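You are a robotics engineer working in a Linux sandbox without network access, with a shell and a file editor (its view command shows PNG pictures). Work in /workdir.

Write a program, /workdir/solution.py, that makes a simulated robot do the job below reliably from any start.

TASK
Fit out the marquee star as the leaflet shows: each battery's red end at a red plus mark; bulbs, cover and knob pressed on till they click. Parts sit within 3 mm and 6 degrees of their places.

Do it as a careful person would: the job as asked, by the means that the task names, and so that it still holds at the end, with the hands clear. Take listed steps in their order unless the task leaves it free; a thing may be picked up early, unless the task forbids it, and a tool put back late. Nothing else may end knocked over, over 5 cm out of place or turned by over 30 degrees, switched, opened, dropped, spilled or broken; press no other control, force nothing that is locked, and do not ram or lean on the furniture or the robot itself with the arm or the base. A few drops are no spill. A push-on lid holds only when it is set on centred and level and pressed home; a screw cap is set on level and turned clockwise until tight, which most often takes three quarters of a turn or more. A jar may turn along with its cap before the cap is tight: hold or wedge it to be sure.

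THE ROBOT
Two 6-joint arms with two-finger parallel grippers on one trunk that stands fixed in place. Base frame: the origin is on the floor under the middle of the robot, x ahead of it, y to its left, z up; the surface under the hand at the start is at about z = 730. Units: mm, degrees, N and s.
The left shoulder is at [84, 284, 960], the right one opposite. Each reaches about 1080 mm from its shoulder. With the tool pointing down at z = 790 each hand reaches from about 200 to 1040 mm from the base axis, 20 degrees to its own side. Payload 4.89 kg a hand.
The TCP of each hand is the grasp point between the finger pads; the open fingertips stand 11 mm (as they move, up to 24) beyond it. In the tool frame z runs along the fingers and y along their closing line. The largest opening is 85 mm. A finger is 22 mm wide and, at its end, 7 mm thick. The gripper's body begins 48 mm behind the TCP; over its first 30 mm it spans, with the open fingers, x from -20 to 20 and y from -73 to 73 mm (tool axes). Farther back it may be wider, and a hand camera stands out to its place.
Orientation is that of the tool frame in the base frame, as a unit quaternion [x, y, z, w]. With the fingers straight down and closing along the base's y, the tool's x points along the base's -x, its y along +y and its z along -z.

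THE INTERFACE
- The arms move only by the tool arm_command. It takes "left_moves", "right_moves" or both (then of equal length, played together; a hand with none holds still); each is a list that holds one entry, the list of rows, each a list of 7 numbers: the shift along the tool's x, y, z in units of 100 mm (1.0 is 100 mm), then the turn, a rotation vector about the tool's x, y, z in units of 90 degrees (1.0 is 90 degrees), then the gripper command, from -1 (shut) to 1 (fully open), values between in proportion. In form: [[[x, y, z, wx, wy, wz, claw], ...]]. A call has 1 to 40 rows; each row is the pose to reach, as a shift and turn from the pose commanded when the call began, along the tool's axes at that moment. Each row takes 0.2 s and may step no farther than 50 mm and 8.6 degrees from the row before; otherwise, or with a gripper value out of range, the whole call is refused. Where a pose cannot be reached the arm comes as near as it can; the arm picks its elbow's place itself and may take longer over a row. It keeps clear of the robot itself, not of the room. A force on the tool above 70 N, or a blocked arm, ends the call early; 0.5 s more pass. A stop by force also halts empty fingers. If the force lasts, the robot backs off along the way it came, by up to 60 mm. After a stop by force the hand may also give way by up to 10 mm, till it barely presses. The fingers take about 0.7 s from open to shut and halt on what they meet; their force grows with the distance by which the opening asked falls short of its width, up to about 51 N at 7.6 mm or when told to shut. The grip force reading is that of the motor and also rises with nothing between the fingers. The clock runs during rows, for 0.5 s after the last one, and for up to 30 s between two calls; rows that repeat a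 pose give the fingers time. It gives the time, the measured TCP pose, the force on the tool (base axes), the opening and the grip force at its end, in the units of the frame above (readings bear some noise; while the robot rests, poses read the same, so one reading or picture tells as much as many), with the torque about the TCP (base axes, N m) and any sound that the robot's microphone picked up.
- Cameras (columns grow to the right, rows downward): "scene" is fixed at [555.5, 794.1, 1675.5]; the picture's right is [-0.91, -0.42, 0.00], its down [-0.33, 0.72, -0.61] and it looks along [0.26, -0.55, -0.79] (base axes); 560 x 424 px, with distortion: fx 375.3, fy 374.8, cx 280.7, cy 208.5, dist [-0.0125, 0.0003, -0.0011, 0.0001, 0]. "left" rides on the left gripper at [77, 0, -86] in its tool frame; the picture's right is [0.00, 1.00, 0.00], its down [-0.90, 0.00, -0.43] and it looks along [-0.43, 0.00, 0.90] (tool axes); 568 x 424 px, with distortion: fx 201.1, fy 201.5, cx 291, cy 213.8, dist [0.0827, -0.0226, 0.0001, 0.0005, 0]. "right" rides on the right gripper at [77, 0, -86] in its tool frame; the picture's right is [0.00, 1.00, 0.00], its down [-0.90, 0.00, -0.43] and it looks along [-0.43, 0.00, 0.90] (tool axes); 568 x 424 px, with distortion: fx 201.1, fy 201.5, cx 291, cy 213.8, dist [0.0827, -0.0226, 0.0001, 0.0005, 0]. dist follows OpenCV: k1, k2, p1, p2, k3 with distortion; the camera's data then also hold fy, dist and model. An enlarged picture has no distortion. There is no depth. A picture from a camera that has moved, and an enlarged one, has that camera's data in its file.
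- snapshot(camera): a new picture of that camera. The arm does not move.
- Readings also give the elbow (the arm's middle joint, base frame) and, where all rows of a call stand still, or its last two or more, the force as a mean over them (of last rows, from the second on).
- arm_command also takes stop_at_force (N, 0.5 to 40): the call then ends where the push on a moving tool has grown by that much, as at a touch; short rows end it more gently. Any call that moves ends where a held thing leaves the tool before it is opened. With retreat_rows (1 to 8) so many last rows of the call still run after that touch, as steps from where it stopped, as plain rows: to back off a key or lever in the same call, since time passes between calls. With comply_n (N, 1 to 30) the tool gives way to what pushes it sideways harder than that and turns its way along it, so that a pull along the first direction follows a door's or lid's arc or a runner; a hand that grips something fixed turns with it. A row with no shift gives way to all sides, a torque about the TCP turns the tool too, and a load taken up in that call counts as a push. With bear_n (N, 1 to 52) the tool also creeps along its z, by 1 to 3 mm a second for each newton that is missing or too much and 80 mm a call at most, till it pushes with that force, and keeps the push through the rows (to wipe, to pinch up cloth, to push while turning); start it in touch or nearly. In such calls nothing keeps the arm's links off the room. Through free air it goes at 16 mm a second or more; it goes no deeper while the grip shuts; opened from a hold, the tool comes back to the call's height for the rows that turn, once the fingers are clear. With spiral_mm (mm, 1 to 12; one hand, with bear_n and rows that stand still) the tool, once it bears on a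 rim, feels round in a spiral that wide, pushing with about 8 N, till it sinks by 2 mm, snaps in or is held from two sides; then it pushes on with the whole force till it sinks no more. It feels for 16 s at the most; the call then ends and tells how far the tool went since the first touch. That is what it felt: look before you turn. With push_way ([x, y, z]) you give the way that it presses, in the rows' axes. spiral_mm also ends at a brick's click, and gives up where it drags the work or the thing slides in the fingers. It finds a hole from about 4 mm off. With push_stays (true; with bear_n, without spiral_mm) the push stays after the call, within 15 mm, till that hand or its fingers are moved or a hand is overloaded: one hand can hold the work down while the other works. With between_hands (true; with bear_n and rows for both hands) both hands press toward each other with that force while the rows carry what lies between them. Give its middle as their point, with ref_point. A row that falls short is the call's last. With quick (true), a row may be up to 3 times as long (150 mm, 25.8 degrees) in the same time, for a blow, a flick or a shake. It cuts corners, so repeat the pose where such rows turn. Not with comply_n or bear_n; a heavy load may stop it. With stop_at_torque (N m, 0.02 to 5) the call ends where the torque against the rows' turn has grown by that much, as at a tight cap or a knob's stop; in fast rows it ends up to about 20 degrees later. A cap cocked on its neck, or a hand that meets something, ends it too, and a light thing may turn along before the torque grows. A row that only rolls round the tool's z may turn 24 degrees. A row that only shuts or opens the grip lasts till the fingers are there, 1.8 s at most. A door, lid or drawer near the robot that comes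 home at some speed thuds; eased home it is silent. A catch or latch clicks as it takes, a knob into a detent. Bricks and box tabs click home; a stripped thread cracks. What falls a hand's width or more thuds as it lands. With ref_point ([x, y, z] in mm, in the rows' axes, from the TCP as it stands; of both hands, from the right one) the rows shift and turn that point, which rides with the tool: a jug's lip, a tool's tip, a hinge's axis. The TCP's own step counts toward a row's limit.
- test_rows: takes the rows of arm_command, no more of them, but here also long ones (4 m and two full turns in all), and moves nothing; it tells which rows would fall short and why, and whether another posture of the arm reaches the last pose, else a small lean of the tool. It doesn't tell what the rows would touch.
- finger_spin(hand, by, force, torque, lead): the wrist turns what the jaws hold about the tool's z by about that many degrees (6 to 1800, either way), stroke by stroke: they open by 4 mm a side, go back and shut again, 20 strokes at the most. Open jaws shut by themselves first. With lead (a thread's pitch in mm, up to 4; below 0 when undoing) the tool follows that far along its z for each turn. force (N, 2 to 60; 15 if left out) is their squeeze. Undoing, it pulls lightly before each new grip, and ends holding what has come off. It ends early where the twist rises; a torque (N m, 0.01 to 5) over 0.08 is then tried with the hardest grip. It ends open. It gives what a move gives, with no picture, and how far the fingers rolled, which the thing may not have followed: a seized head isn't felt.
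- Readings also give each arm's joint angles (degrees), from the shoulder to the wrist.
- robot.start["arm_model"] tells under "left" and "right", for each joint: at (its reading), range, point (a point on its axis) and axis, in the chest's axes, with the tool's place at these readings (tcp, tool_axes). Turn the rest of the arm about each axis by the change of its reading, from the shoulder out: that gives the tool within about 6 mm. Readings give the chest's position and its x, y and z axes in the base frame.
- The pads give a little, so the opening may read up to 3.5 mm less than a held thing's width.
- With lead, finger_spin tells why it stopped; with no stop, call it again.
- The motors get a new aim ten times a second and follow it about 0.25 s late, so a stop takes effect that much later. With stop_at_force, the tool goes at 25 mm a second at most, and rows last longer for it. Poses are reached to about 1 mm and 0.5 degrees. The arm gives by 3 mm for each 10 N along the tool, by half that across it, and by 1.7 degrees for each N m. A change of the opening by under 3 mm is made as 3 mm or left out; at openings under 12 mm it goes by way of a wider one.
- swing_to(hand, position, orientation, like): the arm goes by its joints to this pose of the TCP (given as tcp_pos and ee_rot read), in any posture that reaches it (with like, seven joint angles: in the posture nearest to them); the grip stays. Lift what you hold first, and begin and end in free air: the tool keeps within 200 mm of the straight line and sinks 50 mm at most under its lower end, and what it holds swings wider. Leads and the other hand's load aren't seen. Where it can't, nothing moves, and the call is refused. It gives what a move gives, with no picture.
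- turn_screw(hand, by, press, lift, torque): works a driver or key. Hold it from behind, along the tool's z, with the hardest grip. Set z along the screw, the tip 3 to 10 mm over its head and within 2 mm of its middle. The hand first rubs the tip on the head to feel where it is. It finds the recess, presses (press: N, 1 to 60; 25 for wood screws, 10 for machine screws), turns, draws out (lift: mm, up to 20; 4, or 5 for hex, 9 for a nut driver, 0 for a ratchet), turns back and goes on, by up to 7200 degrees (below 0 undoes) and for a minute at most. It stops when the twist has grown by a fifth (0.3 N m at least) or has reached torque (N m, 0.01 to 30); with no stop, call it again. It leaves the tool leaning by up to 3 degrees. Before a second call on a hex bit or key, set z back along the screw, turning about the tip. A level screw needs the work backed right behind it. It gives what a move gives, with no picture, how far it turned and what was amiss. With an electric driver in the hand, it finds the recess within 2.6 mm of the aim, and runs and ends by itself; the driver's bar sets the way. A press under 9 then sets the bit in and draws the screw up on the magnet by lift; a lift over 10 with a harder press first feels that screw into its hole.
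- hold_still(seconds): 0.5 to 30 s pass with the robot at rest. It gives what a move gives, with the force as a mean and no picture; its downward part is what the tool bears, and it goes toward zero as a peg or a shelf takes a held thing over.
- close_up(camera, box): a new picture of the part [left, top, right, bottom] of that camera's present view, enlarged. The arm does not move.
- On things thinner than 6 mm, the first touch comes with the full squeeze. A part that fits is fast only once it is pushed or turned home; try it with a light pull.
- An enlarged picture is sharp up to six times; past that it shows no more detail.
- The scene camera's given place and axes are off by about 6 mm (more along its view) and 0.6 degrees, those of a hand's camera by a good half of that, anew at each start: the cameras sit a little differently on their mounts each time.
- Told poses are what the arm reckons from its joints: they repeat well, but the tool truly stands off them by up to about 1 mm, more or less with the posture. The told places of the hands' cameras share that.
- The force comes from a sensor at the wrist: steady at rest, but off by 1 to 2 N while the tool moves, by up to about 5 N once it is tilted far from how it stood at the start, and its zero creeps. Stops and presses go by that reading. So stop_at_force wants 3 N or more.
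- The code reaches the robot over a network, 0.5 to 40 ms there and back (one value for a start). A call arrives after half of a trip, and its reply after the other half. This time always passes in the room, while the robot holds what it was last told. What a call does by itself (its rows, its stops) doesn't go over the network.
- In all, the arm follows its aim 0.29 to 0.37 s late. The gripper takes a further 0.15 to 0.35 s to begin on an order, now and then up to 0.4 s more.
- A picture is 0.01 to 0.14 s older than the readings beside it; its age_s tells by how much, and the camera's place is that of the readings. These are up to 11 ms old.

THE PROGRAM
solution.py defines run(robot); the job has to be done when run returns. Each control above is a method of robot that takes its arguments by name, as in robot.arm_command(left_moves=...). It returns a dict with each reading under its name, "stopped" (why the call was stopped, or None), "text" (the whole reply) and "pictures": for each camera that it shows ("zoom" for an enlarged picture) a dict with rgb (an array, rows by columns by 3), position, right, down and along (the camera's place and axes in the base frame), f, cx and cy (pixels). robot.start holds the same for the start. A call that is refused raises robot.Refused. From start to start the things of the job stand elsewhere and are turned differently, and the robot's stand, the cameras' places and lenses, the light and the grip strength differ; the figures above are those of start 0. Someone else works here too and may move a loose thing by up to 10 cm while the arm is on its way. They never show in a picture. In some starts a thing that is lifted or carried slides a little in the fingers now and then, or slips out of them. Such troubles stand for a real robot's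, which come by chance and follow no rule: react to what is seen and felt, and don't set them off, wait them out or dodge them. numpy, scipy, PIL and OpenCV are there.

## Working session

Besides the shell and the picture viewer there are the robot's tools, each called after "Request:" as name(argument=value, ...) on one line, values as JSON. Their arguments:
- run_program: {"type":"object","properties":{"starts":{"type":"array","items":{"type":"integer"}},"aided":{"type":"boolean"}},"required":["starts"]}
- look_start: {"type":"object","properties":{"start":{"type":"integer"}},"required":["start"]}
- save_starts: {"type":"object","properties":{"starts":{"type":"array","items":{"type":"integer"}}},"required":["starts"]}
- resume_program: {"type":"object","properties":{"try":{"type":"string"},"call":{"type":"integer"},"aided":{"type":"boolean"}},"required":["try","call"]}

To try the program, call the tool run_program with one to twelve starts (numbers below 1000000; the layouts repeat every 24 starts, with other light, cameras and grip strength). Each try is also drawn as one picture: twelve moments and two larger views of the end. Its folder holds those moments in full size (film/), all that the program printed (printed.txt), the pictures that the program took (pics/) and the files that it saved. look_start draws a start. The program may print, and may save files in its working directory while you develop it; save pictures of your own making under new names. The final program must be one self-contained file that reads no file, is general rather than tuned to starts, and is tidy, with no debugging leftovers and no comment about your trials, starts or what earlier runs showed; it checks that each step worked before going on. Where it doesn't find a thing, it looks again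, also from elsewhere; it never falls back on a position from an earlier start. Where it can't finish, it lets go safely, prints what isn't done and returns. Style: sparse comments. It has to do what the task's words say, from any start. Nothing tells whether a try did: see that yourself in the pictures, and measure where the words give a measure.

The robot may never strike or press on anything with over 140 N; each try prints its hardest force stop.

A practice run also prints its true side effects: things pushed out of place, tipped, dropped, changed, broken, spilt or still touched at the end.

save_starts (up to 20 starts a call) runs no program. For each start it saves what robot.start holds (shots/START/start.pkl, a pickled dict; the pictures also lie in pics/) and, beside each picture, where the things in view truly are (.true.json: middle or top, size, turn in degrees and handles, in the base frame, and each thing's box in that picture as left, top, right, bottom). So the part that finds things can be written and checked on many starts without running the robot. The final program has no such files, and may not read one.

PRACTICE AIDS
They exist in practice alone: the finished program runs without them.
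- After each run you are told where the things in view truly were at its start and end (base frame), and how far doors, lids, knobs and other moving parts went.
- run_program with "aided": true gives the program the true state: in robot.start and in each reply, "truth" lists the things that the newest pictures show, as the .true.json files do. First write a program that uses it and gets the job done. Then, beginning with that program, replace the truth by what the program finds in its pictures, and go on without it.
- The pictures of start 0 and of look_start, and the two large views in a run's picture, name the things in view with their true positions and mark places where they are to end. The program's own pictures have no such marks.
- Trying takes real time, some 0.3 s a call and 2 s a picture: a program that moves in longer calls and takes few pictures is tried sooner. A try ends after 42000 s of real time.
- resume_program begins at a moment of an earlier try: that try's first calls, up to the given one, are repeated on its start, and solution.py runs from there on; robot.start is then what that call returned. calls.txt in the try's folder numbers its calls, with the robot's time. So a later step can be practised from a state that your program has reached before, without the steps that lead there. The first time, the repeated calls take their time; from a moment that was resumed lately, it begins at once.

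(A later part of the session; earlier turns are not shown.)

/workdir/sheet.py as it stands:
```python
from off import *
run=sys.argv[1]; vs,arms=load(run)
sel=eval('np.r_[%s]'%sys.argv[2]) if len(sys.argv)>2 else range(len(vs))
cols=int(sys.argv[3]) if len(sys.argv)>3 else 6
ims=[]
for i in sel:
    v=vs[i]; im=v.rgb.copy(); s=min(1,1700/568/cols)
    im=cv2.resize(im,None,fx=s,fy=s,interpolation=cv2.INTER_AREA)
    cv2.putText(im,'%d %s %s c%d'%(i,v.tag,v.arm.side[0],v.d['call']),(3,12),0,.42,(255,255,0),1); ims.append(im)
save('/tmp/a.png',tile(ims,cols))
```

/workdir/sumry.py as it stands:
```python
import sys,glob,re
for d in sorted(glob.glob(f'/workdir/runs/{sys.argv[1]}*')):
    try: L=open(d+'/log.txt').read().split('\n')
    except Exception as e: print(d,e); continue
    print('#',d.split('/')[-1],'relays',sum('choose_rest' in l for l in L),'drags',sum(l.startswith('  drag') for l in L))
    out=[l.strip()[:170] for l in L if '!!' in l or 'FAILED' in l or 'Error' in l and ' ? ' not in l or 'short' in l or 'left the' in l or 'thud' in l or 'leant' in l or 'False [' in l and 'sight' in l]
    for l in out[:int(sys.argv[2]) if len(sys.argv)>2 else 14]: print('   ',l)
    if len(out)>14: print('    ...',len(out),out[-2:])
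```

Request:
run_program(starts=[1,2,3,5,6,7,9,10])

```text
start 1: the program ran to its end; ended at 1155 s after 626 calls; force stops 0; side effects: none; picture: runs/024_start1/film.png
truly, at the start (base frame, mm): marquee star middle [801.0, 104.0, 747.0], turned -93.0 degrees; star battery middle [699.0, -145.0, 750.0], turned -90.0 degrees; star battery middle [699.0, -250.0, 750.0], turned -90.0 degrees; marquee bulb middle [900.0, -213.0, 753.0], turned -130.0 degrees; marquee bulb middle [703.0, 430.0, 753.0], turned -177.0 degrees; marquee bulb middle [820.0, -142.0, 753.0], turned 145.0 degrees; marquee bulb middle [790.0, 565.0, 744.0], turned 77.0 degrees; marquee bulb middle [865.0, -96.0, 753.0], turned -9.0 degrees; marquee bulb middle [760.0, 461.0, 753.0], turned -100.0 degrees; marquee bulb middle [821.0, -267.0, 753.0], turned -165.0 degrees; marquee bulb middle [962.0, 392.0, 744.0], turned 25.0 degrees; marquee bulb middle [914.0, -275.0, 753.0], turned -62.0 degrees; marquee bulb middle [738.0, 377.0, 753.0], turned 31.0 degrees; marquee bulb middle [942.0, 327.0, 744.0], turned -150.0 degrees; battery cover middle [631.0, 316.0, 747.0], turned -151.0 degrees; dimmer knob middle [625.0, 496.0, 741.0], turned 94.0 degrees
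truly, at the end (base frame, mm): marquee star middle [801.0, 104.0, 747.0], turned -93.0 degrees; marquee bulb middle [813.0, 103.0, 761.0], turned 65.0 degrees; marquee bulb middle [863.0, 100.0, 761.0], turned 90.0 degrees; marquee bulb middle [826.0, 55.0, 761.0], turned 50.0 degrees; marquee bulb middle [729.0, 49.0, 761.0], turned 90.0 degrees; marquee bulb middle [775.0, 135.0, 761.0], turned 90.0 degrees; marquee bulb middle [850.0, 197.0, 761.0], turned 54.0 degrees; marquee bulb middle [913.0, 98.0, 761.0], turned 138.0 degrees; marquee bulb middle [839.0, 7.0, 761.0], turned 113.0 degrees; marquee bulb middle [771.0, 76.0, 761.0], turned 90.0 degrees; marquee bulb middle [736.0, 167.0, 761.0], turned 125.0 degrees; marquee bulb middle [832.0, 150.0, 761.0], turned 126.0 degrees; battery cover middle [676.0, 147.0, 762.0], turned -93.0 degrees; dimmer knob middle [670.0, 57.0, 761.0], turned -98.0 degrees
outer green bulb: the fingers met something
The star is fitted out.
real 1421 cpu 97 views 145

start 2: the program ran to its end; ended at 1206 s after 646 calls; force stops 0; side effects: none; picture: runs/024_start2/film.png
truly, at the start (base frame, mm): marquee star middle [844.0, 105.0, 747.0], turned -93.0 degrees; star battery middle [729.0, -138.0, 750.0], turned -92.0 degrees; star battery middle [725.0, -243.0, 750.0], turned -92.0 degrees; marquee bulb middle [806.0, -360.0, 744.0], turned 44.0 degrees; marquee bulb middle [846.0, 489.0, 758.0], turned -90.0 degrees; marquee bulb middle [774.0, -133.0, 753.0], turned -90.0 degrees; marquee bulb middle [851.0, 574.0, 744.0], turned -52.0 degrees; marquee bulb middle [999.0, -132.0, 744.0], turned -12.0 degrees; marquee bulb middle [847.0, 414.0, 758.0], turned -90.0 degrees; marquee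 bulb middle [761.0, -274.0, 753.0], turned 89.0 degrees; marquee bulb middle [959.0, 565.0, 744.0], turned 80.0 degrees; marquee bulb middle [922.0, -224.0, 753.0], turned 62.0 degrees; marquee bulb middle [817.0, 336.0, 753.0], turned 146.0 degrees; marquee bulb middle [953.0, 309.0, 753.0], turned 8.0 degrees; battery cover middle [705.0, 355.0, 748.0], turned -119.0 degrees; dimmer knob middle [712.0, 488.0, 748.0], turned 38.0 degrees
truly, at the end (base frame, mm): marquee star middle [844.0, 105.0, 747.0], turned -93.0 degrees; marquee bulb middle [857.0, 104.0, 761.0], turned 89.0 degrees; marquee bulb middle [907.0, 101.0, 761.0], turned 21.0 degrees; marquee bulb middle [870.0, 56.0, 761.0], turned 125.0 degrees; marquee bulb middle [815.0, 77.0, 761.0], turned 91.0 degrees; marquee bulb middle [818.0, 136.0, 761.0], turned 90.0 degrees; marquee bulb middle [893.0, 197.0, 761.0], turned -37.0 degrees; marquee bulb middle [957.0, 99.0, 761.0], turned 101.0 degrees; marquee bulb middle [882.0, 7.0, 761.0], turned 6.0 degrees; marquee bulb middle [773.0, 50.0, 761.0], turned -135.0 degrees; marquee bulb middle [779.0, 167.0, 761.0], turned 125.0 degrees; marquee bulb middle [875.0, 151.0, 761.0], turned 137.0 degrees; battery cover middle [719.0, 147.0, 762.0], turned -93.0 degrees; dimmer knob middle [714.0, 57.0, 761.0], turned 88.0 degrees
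outer red bulb: the fingers met something
outer red bulb: it is not where it was
outer purple bulb: the fingers met something
The star is fitted out.
real 1435 cpu 81 views 146

start 3: the program ran to its end; ended at 1216 s after 657 calls; force stops 0; side effects: none; picture: runs/024_start3/film.png
truly, at the start (base frame, mm): marquee star middle [799.0, 50.0, 747.0], turned -90.0 degrees; star battery middle [693.0, -197.0, 750.0], turned -94.0 degrees; star battery middle [686.0, -302.0, 750.0], turned -94.0 degrees; marquee bulb middle [849.0, -438.0, 744.0], turned -86.0 degrees; marquee bulb middle [749.0, 420.0, 753.0], turned -44.0 degrees; marquee bulb middle [816.0, -207.0, 753.0], turned 167.0 degrees; marquee bulb middle [613.0, 356.0, 744.0], turned -179.0 degrees; marquee bulb middle [948.0, -133.0, 744.0], turned -1.0 degrees; marquee bulb middle [736.0, 336.0, 753.0], turned -72.0 degrees; marquee bulb middle [809.0, -262.0, 753.0], turned 179.0 degrees; marquee bulb middle [839.0, 526.0, 745.0], turned -175.0 degrees; marquee bulb middle [1017.0, -360.0, 744.0], turned -46.0 degrees; marquee bulb middle [784.0, 338.0, 753.0], turned -92.0 degrees; marquee bulb middle [882.0, 228.0, 753.0], turned -144.0 degrees; battery cover middle [642.0, 276.0, 745.0], turned -105.0 degrees; dimmer knob middle [822.0, 254.0, 748.0], turned 18.0 degrees
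truly, at the end (base frame, mm): marquee star middle [800.0, 50.0, 747.0], turned -90.0 degrees; marquee bulb middle [812.0, 50.0, 761.0], turned -168.0 degrees; marquee bulb middle [912.0, 50.0, 761.0], turned -6.0 degrees; marquee bulb middle [828.0, 2.0, 761.0], turned 126.0 degrees; marquee bulb middle [772.0, 21.0, 761.0], turned 91.0 degrees; marquee bulb middle [772.0, 79.0, 761.0], turned 90.0 degrees; marquee bulb middle [843.0, 145.0, 761.0], turned 54.0 degrees; marquee bulb middle [862.0, 50.0, 761.0], turned 90.0 degrees; marquee bulb middle [843.0, -45.0, 761.0], turned -156.0 degrees; marquee bulb middle [731.0, -9.0, 761.0], turned 109.0 degrees; marquee bulb middle [731.0, 109.0, 761.0], turned 125.0 degrees; marquee bulb middle [828.0, 98.0, 761.0], turned 175.0 degrees; battery cover middle [672.0, 85.0, 762.0], turned -90.0 degrees; dimmer knob middle [672.0, -5.0, 761.0], turned 69.0 degrees
middle yellow bulb: it is not where it was
middle yellow bulb: the fingers met something
outer red bulb: the fingers met something
outer red bulb: the fingers met something
The star is fitted out.
real 1755 cpu 91 views 152

start 5: the program ran to its end; ended at 1093 s after 594 calls; force stops 0; side effects: none; picture: runs/024_start5/film.png
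truly, at the start (base frame, mm): marquee star middle [793.0, 101.0, 747.0], turned -91.0 degrees; star battery middle [683.0, -136.0, 750.0], turned -95.0 degrees; star battery middle [675.0, -240.0, 750.0], turned -95.0 degrees; marquee bulb middle [760.0, -337.0, 753.0], turned 172.0 degrees; marquee bulb middle [785.0, 485.0, 758.0], turned -90.0 degrees; marquee bulb middle [770.0, -133.0, 758.0], turned -95.0 degrees; marquee bulb middle [896.0, 466.0, 753.0], turned 115.0 degrees; marquee bulb middle [858.0, -104.0, 753.0], turned 49.0 degrees; marquee bulb middle [741.0, 347.0, 753.0], turned 111.0 degrees; marquee bulb middle [718.0, -220.0, 753.0], turned -149.0 degrees; marquee bulb middle [803.0, 531.0, 753.0], turned 157.0 degrees; marquee bulb middle [894.0, -274.0, 753.0], turned -40.0 degrees; marquee bulb middle [722.0, 408.0, 753.0], turned -101.0 degrees; marquee bulb middle [860.0, 284.0, 753.0], turned -71.0 degrees; battery cover middle [648.0, 304.0, 748.0], turned 154.0 degrees; dimmer knob middle [741.0, 493.0, 748.0], turned -1.0 degrees
truly, at the end (base frame, mm): marquee star middle [793.0, 101.0, 747.0], turned -91.0 degrees; star battery middle [684.0, -136.0, 750.0], turned -95.0 degrees; star battery middle [675.0, -240.0, 750.0], turned -95.0 degrees; marquee bulb middle [805.0, 101.0, 761.0], turned 86.0 degrees; marquee bulb middle [905.0, 100.0, 761.0], turned -114.0 degrees; marquee bulb middle [820.0, 53.0, 761.0], turned -141.0 degrees; marquee bulb middle [764.0, 72.0, 761.0], turned 91.0 degrees; marquee bulb middle [765.0, 131.0, 761.0], turned 90.0 degrees; marquee bulb middle [837.0, 196.0, 761.0], turned 51.0 degrees; marquee bulb middle [855.0, 101.0, 761.0], turned 80.0 degrees; marquee bulb middle [835.0, 6.0, 761.0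], turned 127.0 degrees; marquee bulb middle [725.0, 161.0, 761.0], turned 126.0 degrees; marquee bulb middle [821.0, 148.0, 761.0], turned 125.0 degrees; battery cover middle [648.0, 304.0, 748.0], turned 154.0 degrees; dimmer knob middle [741.0, 493.0, 748.0], turned -1.0 degrees
inner red bulb: the fingers met something
inner red bulb: it is not where it was
outer purple bulb: no such part was found
outer purple bulb: no such part was found
not done: outer purple bulb, far battery, near battery, knob, cover
real 1215 cpu 78 views 164

start 6: the program ran to its end; ended at 1584 s after 924 calls; force stops 0; side effects: none; picture: runs/024_start6/film.png
truly, at the start (base frame, mm): marquee star middle [780.0, 48.0, 747.0], turned -93.0 degrees; star battery middle [675.0, -226.0, 750.0], turned -85.0 degrees; star battery middle [685.0, -330.0, 750.0], turned -85.0 degrees; marquee bulb middle [878.0, -427.0, 744.0], turned 8.0 degrees; marquee bulb middle [708.0, 399.0, 753.0], turned -83.0 degrees; marquee bulb middle [760.0, -208.0, 758.0], turned -85.0 degrees; marquee bulb middle [702.0, 475.0, 753.0], turned 90.0 degrees; marquee bulb middle [866.0, -198.0, 753.0], turned 81.0 degrees; marquee bulb middle [788.0, 380.0, 758.0], turned -82.0 degrees; marquee bulb middle [816.0, -264.0, 753.0], turned -136.0 degrees; marquee bulb middle [1015.0, 467.0, 744.0], turned -29.0 degrees; marquee bulb middle [903.0, -364.0, 753.0], turned 165.0 degrees; marquee bulb middle [834.0, 384.0, 753.0], turned -104.0 degrees; marquee bulb middle [946.0, 335.0, 744.0], turned 6.0 degrees; battery cover middle [634.0, 352.0, 746.0], turned -1.0 degrees; dimmer knob middle [787.0, 218.0, 741.0], turned -166.0 degrees
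truly, at the end (base frame, mm): marquee star middle [779.0, 48.0, 747.0], turned -93.0 degrees; marquee bulb middle [792.0, 48.0, 761.0], turned 65.0 degrees; marquee bulb middle [892.0, 43.0, 761.0], turned 90.0 degrees; marquee bulb middle [805.0, -1.0, 761.0], turned -145.0 degrees; marquee bulb middle [708.0, -7.0, 761.0], turned 55.0 degrees; marquee bulb middle [714.0, 111.0, 761.0], turned 128.0 degrees; marquee bulb middle [810.0, 94.0, 761.0], turned -14.0 degrees; marquee bulb middle [842.0, 45.0, 761.0], turned 89.0 degrees; marquee bulb middle [818.0, -49.0, 761.0], turned -94.0 degrees; marquee bulb middle [750.0, 21.0, 761.0], turned 78.0 degrees; marquee bulb middle [753.0, 79.0, 761.0], turned 91.0 degrees; marquee bulb middle [828.0, 141.0, 761.0], turned 27.0 degrees; battery cover middle [654.0, 90.0, 762.0], turned 87.0 degrees; dimmer knob middle [760.0, 171.0, 741.0], turned -89.0 degrees
not done: knob
real 2318 cpu 179 views 218

start 7: the program ran to its end; ended at 1154 s after 636 calls; force stops 0; side effects: none; picture: runs/024_start7/film.png
truly, at the start (base frame, mm): marquee star middle [799.0, 50.0, 747.0], turned -90.0 degrees; star battery middle [683.0, -228.0, 750.0], turned -87.0 degrees; star battery middle [688.0, -333.0, 750.0], turned -87.0 degrees; marquee bulb middle [842.0, -407.0, 753.0], turned -10.0 degrees; marquee bulb middle [707.0, 313.0, 753.0], turned 50.0 degrees; marquee bulb middle [801.0, -266.0, 753.0], turned -145.0 degrees; marquee bulb middle [954.0, 346.0, 744.0], turned -5.0 degrees; marquee bulb middle [873.0, -178.0, 753.0], turned 6.0 degrees; marquee bulb middle [736.0, 404.0, 753.0], turned 110.0 degrees; marquee bulb middle [803.0, -327.0, 753.0], turned 22.0 degrees; marquee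 bulb middle [880.0, 424.0, 753.0], turned 63.0 degrees; marquee bulb middle [927.0, -332.0, 744.0], turned -108.0 degrees; marquee bulb middle [801.0, 357.0, 753.0], turned 139.0 degrees; marquee bulb middle [905.0, 281.0, 753.0], turned 107.0 degrees; battery cover middle [643.0, 325.0, 748.0], turned 83.0 degrees; dimmer knob middle [674.0, 216.0, 739.0], turned 65.0 degrees
truly, at the end (base frame, mm): marquee star middle [800.0, 50.0, 747.0], turned -90.0 degrees; marquee bulb middle [812.0, 50.0, 761.0], turned 91.0 degrees; marquee bulb middle [862.0, 50.0, 761.0], turned 90.0 degrees; marquee bulb middle [828.0, 2.0, 761.0], turned 138.0 degrees; marquee bulb middle [772.0, 21.0, 761.0], turned 89.0 degrees; marquee bulb middle [772.0, 79.0, 761.0], turned 91.0 degrees; marquee bulb middle [843.0, 145.0, 761.0], turned 54.0 degrees; marquee bulb middle [912.0, 50.0, 761.0], turned 114.0 degrees; marquee bulb middle [843.0, -45.0, 761.0], turned 127.0 degrees; marquee bulb middle [731.0, -9.0, 761.0], turned -161.0 degrees; marquee bulb middle [731.0, 109.0, 761.0], turned 124.0 degrees; marquee bulb middle [828.0, 97.0, 761.0], turned 126.0 degrees; battery cover middle [672.0, 85.0, 762.0], turned 90.0 degrees; dimmer knob middle [672.0, -5.0, 761.0], turned -42.0 degrees
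outer red bulb: the fingers met something
outer red bulb: the fingers met something
The star is fitted out.
real 1723 cpu 93 views 145

start 9: the program ran to its end; ended at 1348 s after 715 calls; force stops 0; side effects: none; picture: runs/024_start9/film.png
truly, at the start (base frame, mm): marquee star middle [830.0, 111.0, 747.0], turned -87.0 degrees; star battery middle [722.0, -174.0, 750.0], turned -85.0 degrees; star battery middle [732.0, -278.0, 750.0], turned -85.0 degrees; marquee bulb middle [782.0, -340.0, 753.0], turned 99.0 degrees; marquee bulb middle [874.0, 475.0, 753.0], turned 137.0 degrees; marquee bulb middle [768.0, -239.0, 753.0], turned 132.0 degrees; marquee bulb middle [1108.0, 374.0, 744.0], turned 150.0 degrees; marquee bulb middle [1012.0, -129.0, 744.0], turned -175.0 degrees; marquee bulb middle [785.0, 356.0, 753.0], turned -84.0 degrees; marquee bulb middle [837.0, -226.0, 754.0], turned 95.0 degrees; marquee bulb middle [808.0, 537.0, 753.0], turned -123.0 degrees; marquee bulb middle [970.0, -300.0, 744.0], turned 137.0 degrees; marquee bulb middle [835.0, 335.0, 758.0], turned -90.0 degrees; marquee bulb middle [1008.0, 300.0, 744.0], turned -85.0 degrees; battery cover middle [721.0, 426.0, 748.0], turned -17.0 degrees; dimmer knob middle [672.0, 289.0, 739.0], turned -132.0 degrees
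truly, at the end (base frame, mm): marquee star middle [830.0, 112.0, 747.0], turned -86.0 degrees; marquee bulb middle [843.0, 112.0, 761.0], turned 91.0 degrees; marquee bulb middle [943.0, 119.0, 761.0], turned 92.0 degrees; marquee bulb middle [861.0, 66.0, 761.0], turned 139.0 degrees; marquee bulb middle [766.0, 49.0, 761.0], turned 1.0 degrees; marquee bulb middle [759.0, 166.0, 761.0], turned 8.0 degrees; marquee bulb middle [855.0, 161.0, 761.0], turned 140.0 degrees; marquee bulb middle [893.0, 115.0, 761.0], turned 90.0 degrees; marquee bulb middle [880.0, 19.0, 761.0], turned 125.0 degrees; marquee bulb middle [804.0, 81.0, 761.0], turned 115.0 degrees; marquee bulb middle [801.0, 139.0, 761.0], turned -137.0 degrees; marquee bulb middle [868.0, 209.0, 761.0], turned -61.0 degrees; battery cover middle [701.0, 139.0, 762.0], turned -86.0 degrees; dimmer knob middle [707.0, 49.0, 761.0], turned -122.0 degrees
inner blue bulb: it is not where it was
outer red bulb: the fingers met something
outer red bulb: it is not where it was
outer red bulb: it is not where it was
The star is fitted out.
real 1521 cpu 94 views 163

start 10: the program ran to its end; ended at 1242 s after 693 calls; force stops 0; side effects: none; picture: runs/024_start10/film.png
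truly, at the start (base frame, mm): marquee star middle [880.0, 114.0, 747.0], turned -91.0 degrees; star battery middle [774.0, -141.0, 750.0], turned -89.0 degrees; star battery middle [776.0, -246.0, 750.0], turned -89.0 degrees; marquee bulb middle [861.0, -316.0, 753.0], turned 106.0 degrees; marquee bulb middle [915.0, 444.0, 753.0], turned 147.0 degrees; marquee bulb middle [824.0, -165.0, 753.0], turned 45.0 degrees; marquee bulb middle [915.0, 517.0, 753.0], turned -57.0 degrees; marquee bulb middle [1051.0, -133.0, 744.0], turned -73.0 degrees; marquee bulb middle [812.0, 482.0, 753.0], turned 117.0 degrees; marquee bulb middle [891.0, -263.0, 753.0], turned -149.0 degrees; marquee bulb middle [995.0, 475.0, 753.0], turned 6.0 degrees; marquee bulb middle [1030.0, -269.0, 748.0], turned 97.0 degrees; marquee bulb middle [835.0, 406.0, 753.0], turned 109.0 degrees; marquee bulb middle [1010.0, 382.0, 753.0], turned -2.0 degrees; battery cover middle [765.0, 319.0, 748.0], turned -82.0 degrees; dimmer knob middle [764.0, 427.0, 748.0], turned -6.0 degrees
truly, at the end (base frame, mm): marquee star middle [879.0, 114.0, 747.0], turned -91.0 degrees; star battery middle [774.0, -141.0, 750.0], turned -89.0 degrees; star battery middle [776.0, -246.0, 750.0], turned -89.0 degrees; marquee bulb middle [891.0, 114.0, 761.0], turned 90.0 degrees; marquee bulb middle [991.0, 113.0, 761.0], turned 90.0 degrees; marquee bulb middle [906.0, 66.0, 761.0], turned 112.0 degrees; marquee bulb middle [850.0, 85.0, 761.0], turned 116.0 degrees; marquee bulb middle [811.0, 174.0, 761.0], turned 76.0 degrees; marquee bulb middle [923.0, 209.0, 761.0], turned 55.0 degrees; marquee bulb middle [941.0, 114.0, 761.0], turned 102.0 degrees; marquee bulb middle [921.0, 19.0, 761.0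], turned 61.0 degrees; marquee bulb middle [1030.0, -269.0, 748.0], turned 97.0 degrees; marquee bulb middle [851.0, 144.0, 761.0], turned 102.0 degrees; marquee bulb middle [907.0, 161.0, 761.0], turned 139.0 degrees; battery cover middle [765.0, 319.0, 748.0], turned -82.0 degrees; dimmer knob middle [764.0, 427.0, 748.0], turned -6.0 degrees
inner orange bulb: it is not where it was
outer red bulb: the fingers met something
outer red bulb: it is not where it was
outer purple bulb: no place to look from
outer purple bulb: no place to look from
outer purple bulb: no place to look from
outer purple bulb: no place to look from
outer purple bulb: no place to look from
outer purple bulb: no place to look from
outer purple bulb: no place to look from
outer purple bulb: no place to look from
outer purple bulb: no place to look from
outer purple bulb: no place to look from
outer purple bulb: no place to look from
outer purple bulb: no place to look from
outer purple bulb: no place to look from
outer purple bulb: no place to look from
outer purple bulb: no place to look from
outer purple bulb: no place to look from
outer purple bulb: no place to look from
outer purple bulb: no place to look from
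outer purple bulb: no place to look from
outer purple bulb: no place to look from
not done: outer purple bulb, far battery, near battery, knob, cover
real 1414 cpu 95 views 161
```

```bash
cd /workdir && python3 sumry.py 024
```

```text
# 024_start1 relays 11 drags 0
    !! [460 v108] outer green bulb: the fingers met something
    !! [626 v145] The star is fitted out.
    !! [626 v145] real 1421 cpu 97 views 145
# 024_start10 relays 10 drags 5
    !! [161 v43] inner orange bulb: it is not where it was
    [368] t=685 pick ["left hand out of reach, approached as far as the arm can: row 17 (row 17: the arm would meet the robot's body; short by 4.0 mm and 6.0 degrees)"]
    !! [372 v88] outer red bulb: the fingers met something
    !! [383 v92] outer red bulb: it is not where it was
    inspect v122 FAILED ('purple',) [1026. -261.  751.]
    !! [527 v122] outer purple bulb: no place to look from
    !! [530 v123] outer purple bulb: no place to look from
    !! [533 v124] outer purple bulb: no place to look from
    !! [536 v125] outer purple bulb: no place to look from
    !! [539 v126] outer purple bulb: no place to look from
    !! [542 v127] outer purple bulb: no place to look from
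    !! [545 v128] outer purple bulb: no place to look from
    !! [548 v129] outer purple bulb: no place to look from
    !! [551 v130] outer purple bulb: no place to look from
    ... 27 ['!! [693 v161] not done: outer purple bulb, far battery, near battery, knob, cover', '!! [693 v161] real 1414 cpu 95 views 161']
# 024_start2 relays 8 drags 0
    !! [299 v70] outer red bulb: the fingers met something
    !! [310 v74] outer red bulb: it is not where it was
    !! [442 v103] outer purple bulb: the fingers met something
    !! [646 v146] The star is fitted out.
    !! [646 v146] real 1435 cpu 81 views 146
# 024_start3 relays 10 drags 0
    !! [43 v20] middle yellow bulb: it is not where it was
    !! [55 v25] middle yellow bulb: the fingers met something
    !! [312 v79] outer red bulb: the fingers met something
    !! [345 v87] outer red bulb: the fingers met something
    !! [657 v152] The star is fitted out.
    !! [657 v152] real 1755 cpu 91 views 152
# 024_start5 relays 7 drags 0
    !! [87 v29] inner red bulb: the fingers met something
    [89] t=158 find_star ['heard: thud, thud, thud, thud']
    !! [98 v33] inner red bulb: it is not where it was
    inspect v66 FAILED ('purple',) [ 891. -275.  751.]
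    inspect v105 FAILED ('purple',) [1132.  145.  751.]
    inspect v113 FAILED ('purple',) [1132.  145.  751.]
    inspect v121 FAILED ('purple',) [1134.  148.  751.]
    inspect v129 FAILED ('purple',) [1134.  148.  751.]
    !! [490 v129] outer purple bulb: no such part was found
    inspect v147 FAILED ('purple',) [1131.  144.  751.]
    inspect v155 FAILED ('purple',) [1131.  144.  751.]
    inspect v163 FAILED ('purple',) [1133.  143.  751.]
    !! [588 v163] outer purple bulb: no such part was found
    !! [594 v164] not done: outer purple bulb, far battery, near battery, knob, cover
    ... 15 ['!! [594 v164] not done: outer purple bulb, far battery, near battery, knob, cover', '!! [594 v164] real 1215 cpu 78 views 164']
# 024_start6 relays 27 drags 0
    !! [924 v218] not done: knob
    !! [924 v218] real 2318 cpu 179 views 218
# 024_start7 relays 10 drags 0
    !! [288 v70] outer red bulb: the fingers met something
    !! [323 v78] outer red bulb: the fingers met something
    !! [636 v145] The star is fitted out.
    !! [636 v145] real 1723 cpu 93 views 145
# 024_start9 relays 10 drags 4
    !! [131 v38] inner blue bulb: it is not where it was
    !! [332 v82] outer red bulb: the fingers met something
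    !! [343 v86] outer red bulb: it is not where it was
    !! [353 v90] outer red bulb: it is not where it was
    !! [715 v163] The star is fitted out.
    !! [715 v163] real 1521 cpu 94 views 163
```

```bash
cd /workdir
grep -A16 "== inner red" runs/024_start5/log.txt | cut -c1-220; for s in 1 2 3 7 9 10; do echo "-- $s"; grep -B4 "fingers met" runs/024_start$s/log.txt | grep -v "^--\|pick v\|pick ?" | cut -c1-200 | sed 's/np.float64//g; s/array//g'; done
```

```text
== inner red bulb [call 60, view 22]
  choose_pick v24 [ 715. -214.  753.] [-0.51  0.86  0.01] ('right', False, array([-0.01,  0.4 , -0.92]), np.float64(0.3), np.float64(5.0))
    [68] pick [-0.3 -0.7  0.2] F[0.  1.2 1.3] 
  pick v25 [0.4 0.  0. ] 98.6 27.4
  choose_rest v25 [762.  -8. 765.] [-0.06 -0.33 -0.94] -10.8
    [72] lay_down [ 0.2 -0.4 23.8] F[-0.3 -0.7 -0.9] 
  check_hold v26 [-0.   0.1  0.3 -0.  -0.7  0. ] 100.0 27.4
    [74] lay_down [0.  0.6 6. ] F[ 0.  -0.9 -0.7] 
    [75] lay_down [ 0.  -0.6  0.1] F[ 0.6 -0.6 -0.5] 
  choose_pick v28 [763. -20. 743.] [-0.18 -0.98 -0.01] ('right', True, array([ 0.15,  0.81, -0.56]), np.float64(-3.6), np.float64(3.4))
    [84] pick [-0.1  0.8 33.4] F[1.1 3.3 3.6] 
    [87] pick [ 0.3 -0.5  9.3] F[0.8 2.9 3.7] 
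  pick v29 [ 0.5 -0.   0.1] 100.0 36.0
  !! [87 v29] inner red bulb: the fingers met something
    [89] t=158 find_star ['heard: thud, thud, thud, thud']
  sight_star v30 True [-0.3 -0.4 -0.4  0.1] 88.8 [805.66 101.61 729.57] -0.8664106349142012
  choose_pick v32 [763. -19. 749.] [0.04 0.08 1.  ] ('right', True, array([ 0.54, -0.07, -0.84]), np.float64(-7.2), np.float64(11.0))
-- 1
    [457] pick [ 0.3  0.3 33.2] F[-0.4  4.4 -2.2] 
    [460] pick [ 0.4 -0.   1.7] F[-1.2  4.3 -2.2] 
  !! [460 v108] outer green bulb: the fingers met something
-- 2
    [296] pick [ 0.4 -0.2 34.1] F[ 0.4 -1.4  2.7] 
    [299] pick [-0.1  0.7  2.3] F[ 0.6 -1.   2.9] 
  !! [299 v70] outer red bulb: the fingers met something
    [439] pick [ 0.3 -0.4 33.9] F[-0.8  2.5  0.9] 
    [442] pick [ 0.7  0.4 11.7] F[-0.5  2.8  1.1] 
  !! [442 v103] outer purple bulb: the fingers met something
-- 3
  sight_star v21 True [ 1.4  0.  -0.3  0. ] 89.8 [811.41  50.04 729.72] 0.054049980440221704
    [55] pick [ 0.6 -0.2  5.9] F[ 0.5  0.4 -0.2] 
  !! [55 v25] middle yellow bulb: the fingers met something
    [309] pick [-0.2  0.3 34. ] F[ 3.6  1.7 -3.3] 
    [312] pick [-0.4  0.1  9. ] F[ 4.2  2.  -1.6] 
  !! [312 v79] outer red bulb: the fingers met something
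    [342] pick [-0.5  0.2 34.5] F[ 3.9  1.9 -2.9] 
    [345] pick [ 0.1 -0.2  7.6] F[ 4.2  1.7 -3. ] 
  !! [345 v87] outer red bulb: the fingers met something
-- 7
    [285] pick [ 0.7  0.  34.1] F[ 3.2 -1.8  2.7] 
    [288] pick [-0.5  0.2 11.7] F[ 3.  -1.9  2.9] 
  !! [288 v70] outer red bulb: the fingers met something
    [320] pick [-0.3  0.2 33.7] F[ 3.5 -2.1  2.1] 
    [323] pick [ 0.2 -0.3  9.6] F[ 3.  -1.8  2.2] 
  !! [323 v78] outer red bulb: the fingers met something
-- 9
    [329] pick [ 0.2 -0.3 34.5] F[-0.1  0.1 -1.3] 
    [332] pick [ 0.9 -0.   9.3] F[-0.3  0.3 -1.4] 
  !! [332 v82] outer red bulb: the fingers met something
-- 10
    [368] t=685 pick ["left hand out of reach, approached as far as the arm can: row 17 (row 17: the arm would meet the robot's body; short by 4.0 mm and 6.0 degrees)"]
    [369] pick [-0.3  0.2 33.7] F[2.8 2.8 1.6] 
    [372] pick [-0.2  0.2  3. ] F[3.6 3.3 1.4] 
  !! [372 v88] outer red bulb: the fingers met something
```

```bash
cd /workdir && ./py sheet.py 024_start5 '27:36' 3; sed -n '/== inner red/,/== inner blue/p' runs/024_start5/log.txt | tail -22 | cut -c1-200 | sed 's/np.float64//g; s/array//g'; sed -n '84,92p' runs/024_start5/calls.txt
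```

```text
  pick v42 [ 0.  -0.7 -0.1] 92.8 27.7
  check_hold v43 [-0.2  0.   0.3 -0.   0.6  0. ] 95.0 27.7
  track_star v44 [ 0.4  0.3 -0.1 -0. ] 87.2 340
    [136] set_in [-0.1  0.2  8.6] F[0.3 0.8 2.4] 
  check_hold v45 [-0.2  0.   0.2 -0.   0.6  0. ] 95.0 27.7
  track_star v46 [-0.1  0.1 -0.1 -0. ] 87.3 338
    [144] set_in [-0.3  0.2  8.8] F[-0.1  0.7  2.3] 
  check_hold v47 [-0.1  0.   0.2  0.   0.6 -0. ] 96.9 27.7
  track_star v48 [-0.  -0.1 -0.5  0. ] 87.0 340
    [152] set_in [ 0.4 -0.4  8.1] F[1.4 0.5 1.7] 
    [155] set_in [ 3.  -0.1  6.4] F[0.4 0.4 1.5] 
    [158] set_in [-2.6 -0.1  8.6] F[-0.3  0.8  2.7] 
    [161] set_in [-0.2  3.5  8.4] F[0.3 0.7 2.2] 
    [164] set_in [-0.4 -3.   8.5] F[-0.2  0.5  2.4] 
  check_hold v49 [-0.1 -0.   0.  -0.   0.5 -0. ] 93.3 27.4
  track_star v50 [ 0.2  0.2 -0.2  0. ] 86.4 342
    [172] set_in [-0.3  0.5  8.3] F[0.3 0.9 2.3] 
    [175] set_in [ 3.  -0.   2.4] F[-0.5  0.   1.6] 
    [180] touch [0.2 0.6 2.5] F[-0.1  0.7  2.5] 
    [181] bear 24 h 2.1 F[-1.4  0.6 24.8] 
    [182] bear 36 h 0.9 F[-3.4 -2.3 35.5] ['heard: snap']
== inner blue bulb [call 183, view 50]
84 150.7 s arm_command
85 150.8 s close_up
86 151.8 s arm_command
87 153.8 s arm_command
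88 155.2 s arm_command
89 157.6 s arm_command
90 157.6 s snapshot
91 162.2 s arm_command
92 164.2 s arm_command
```

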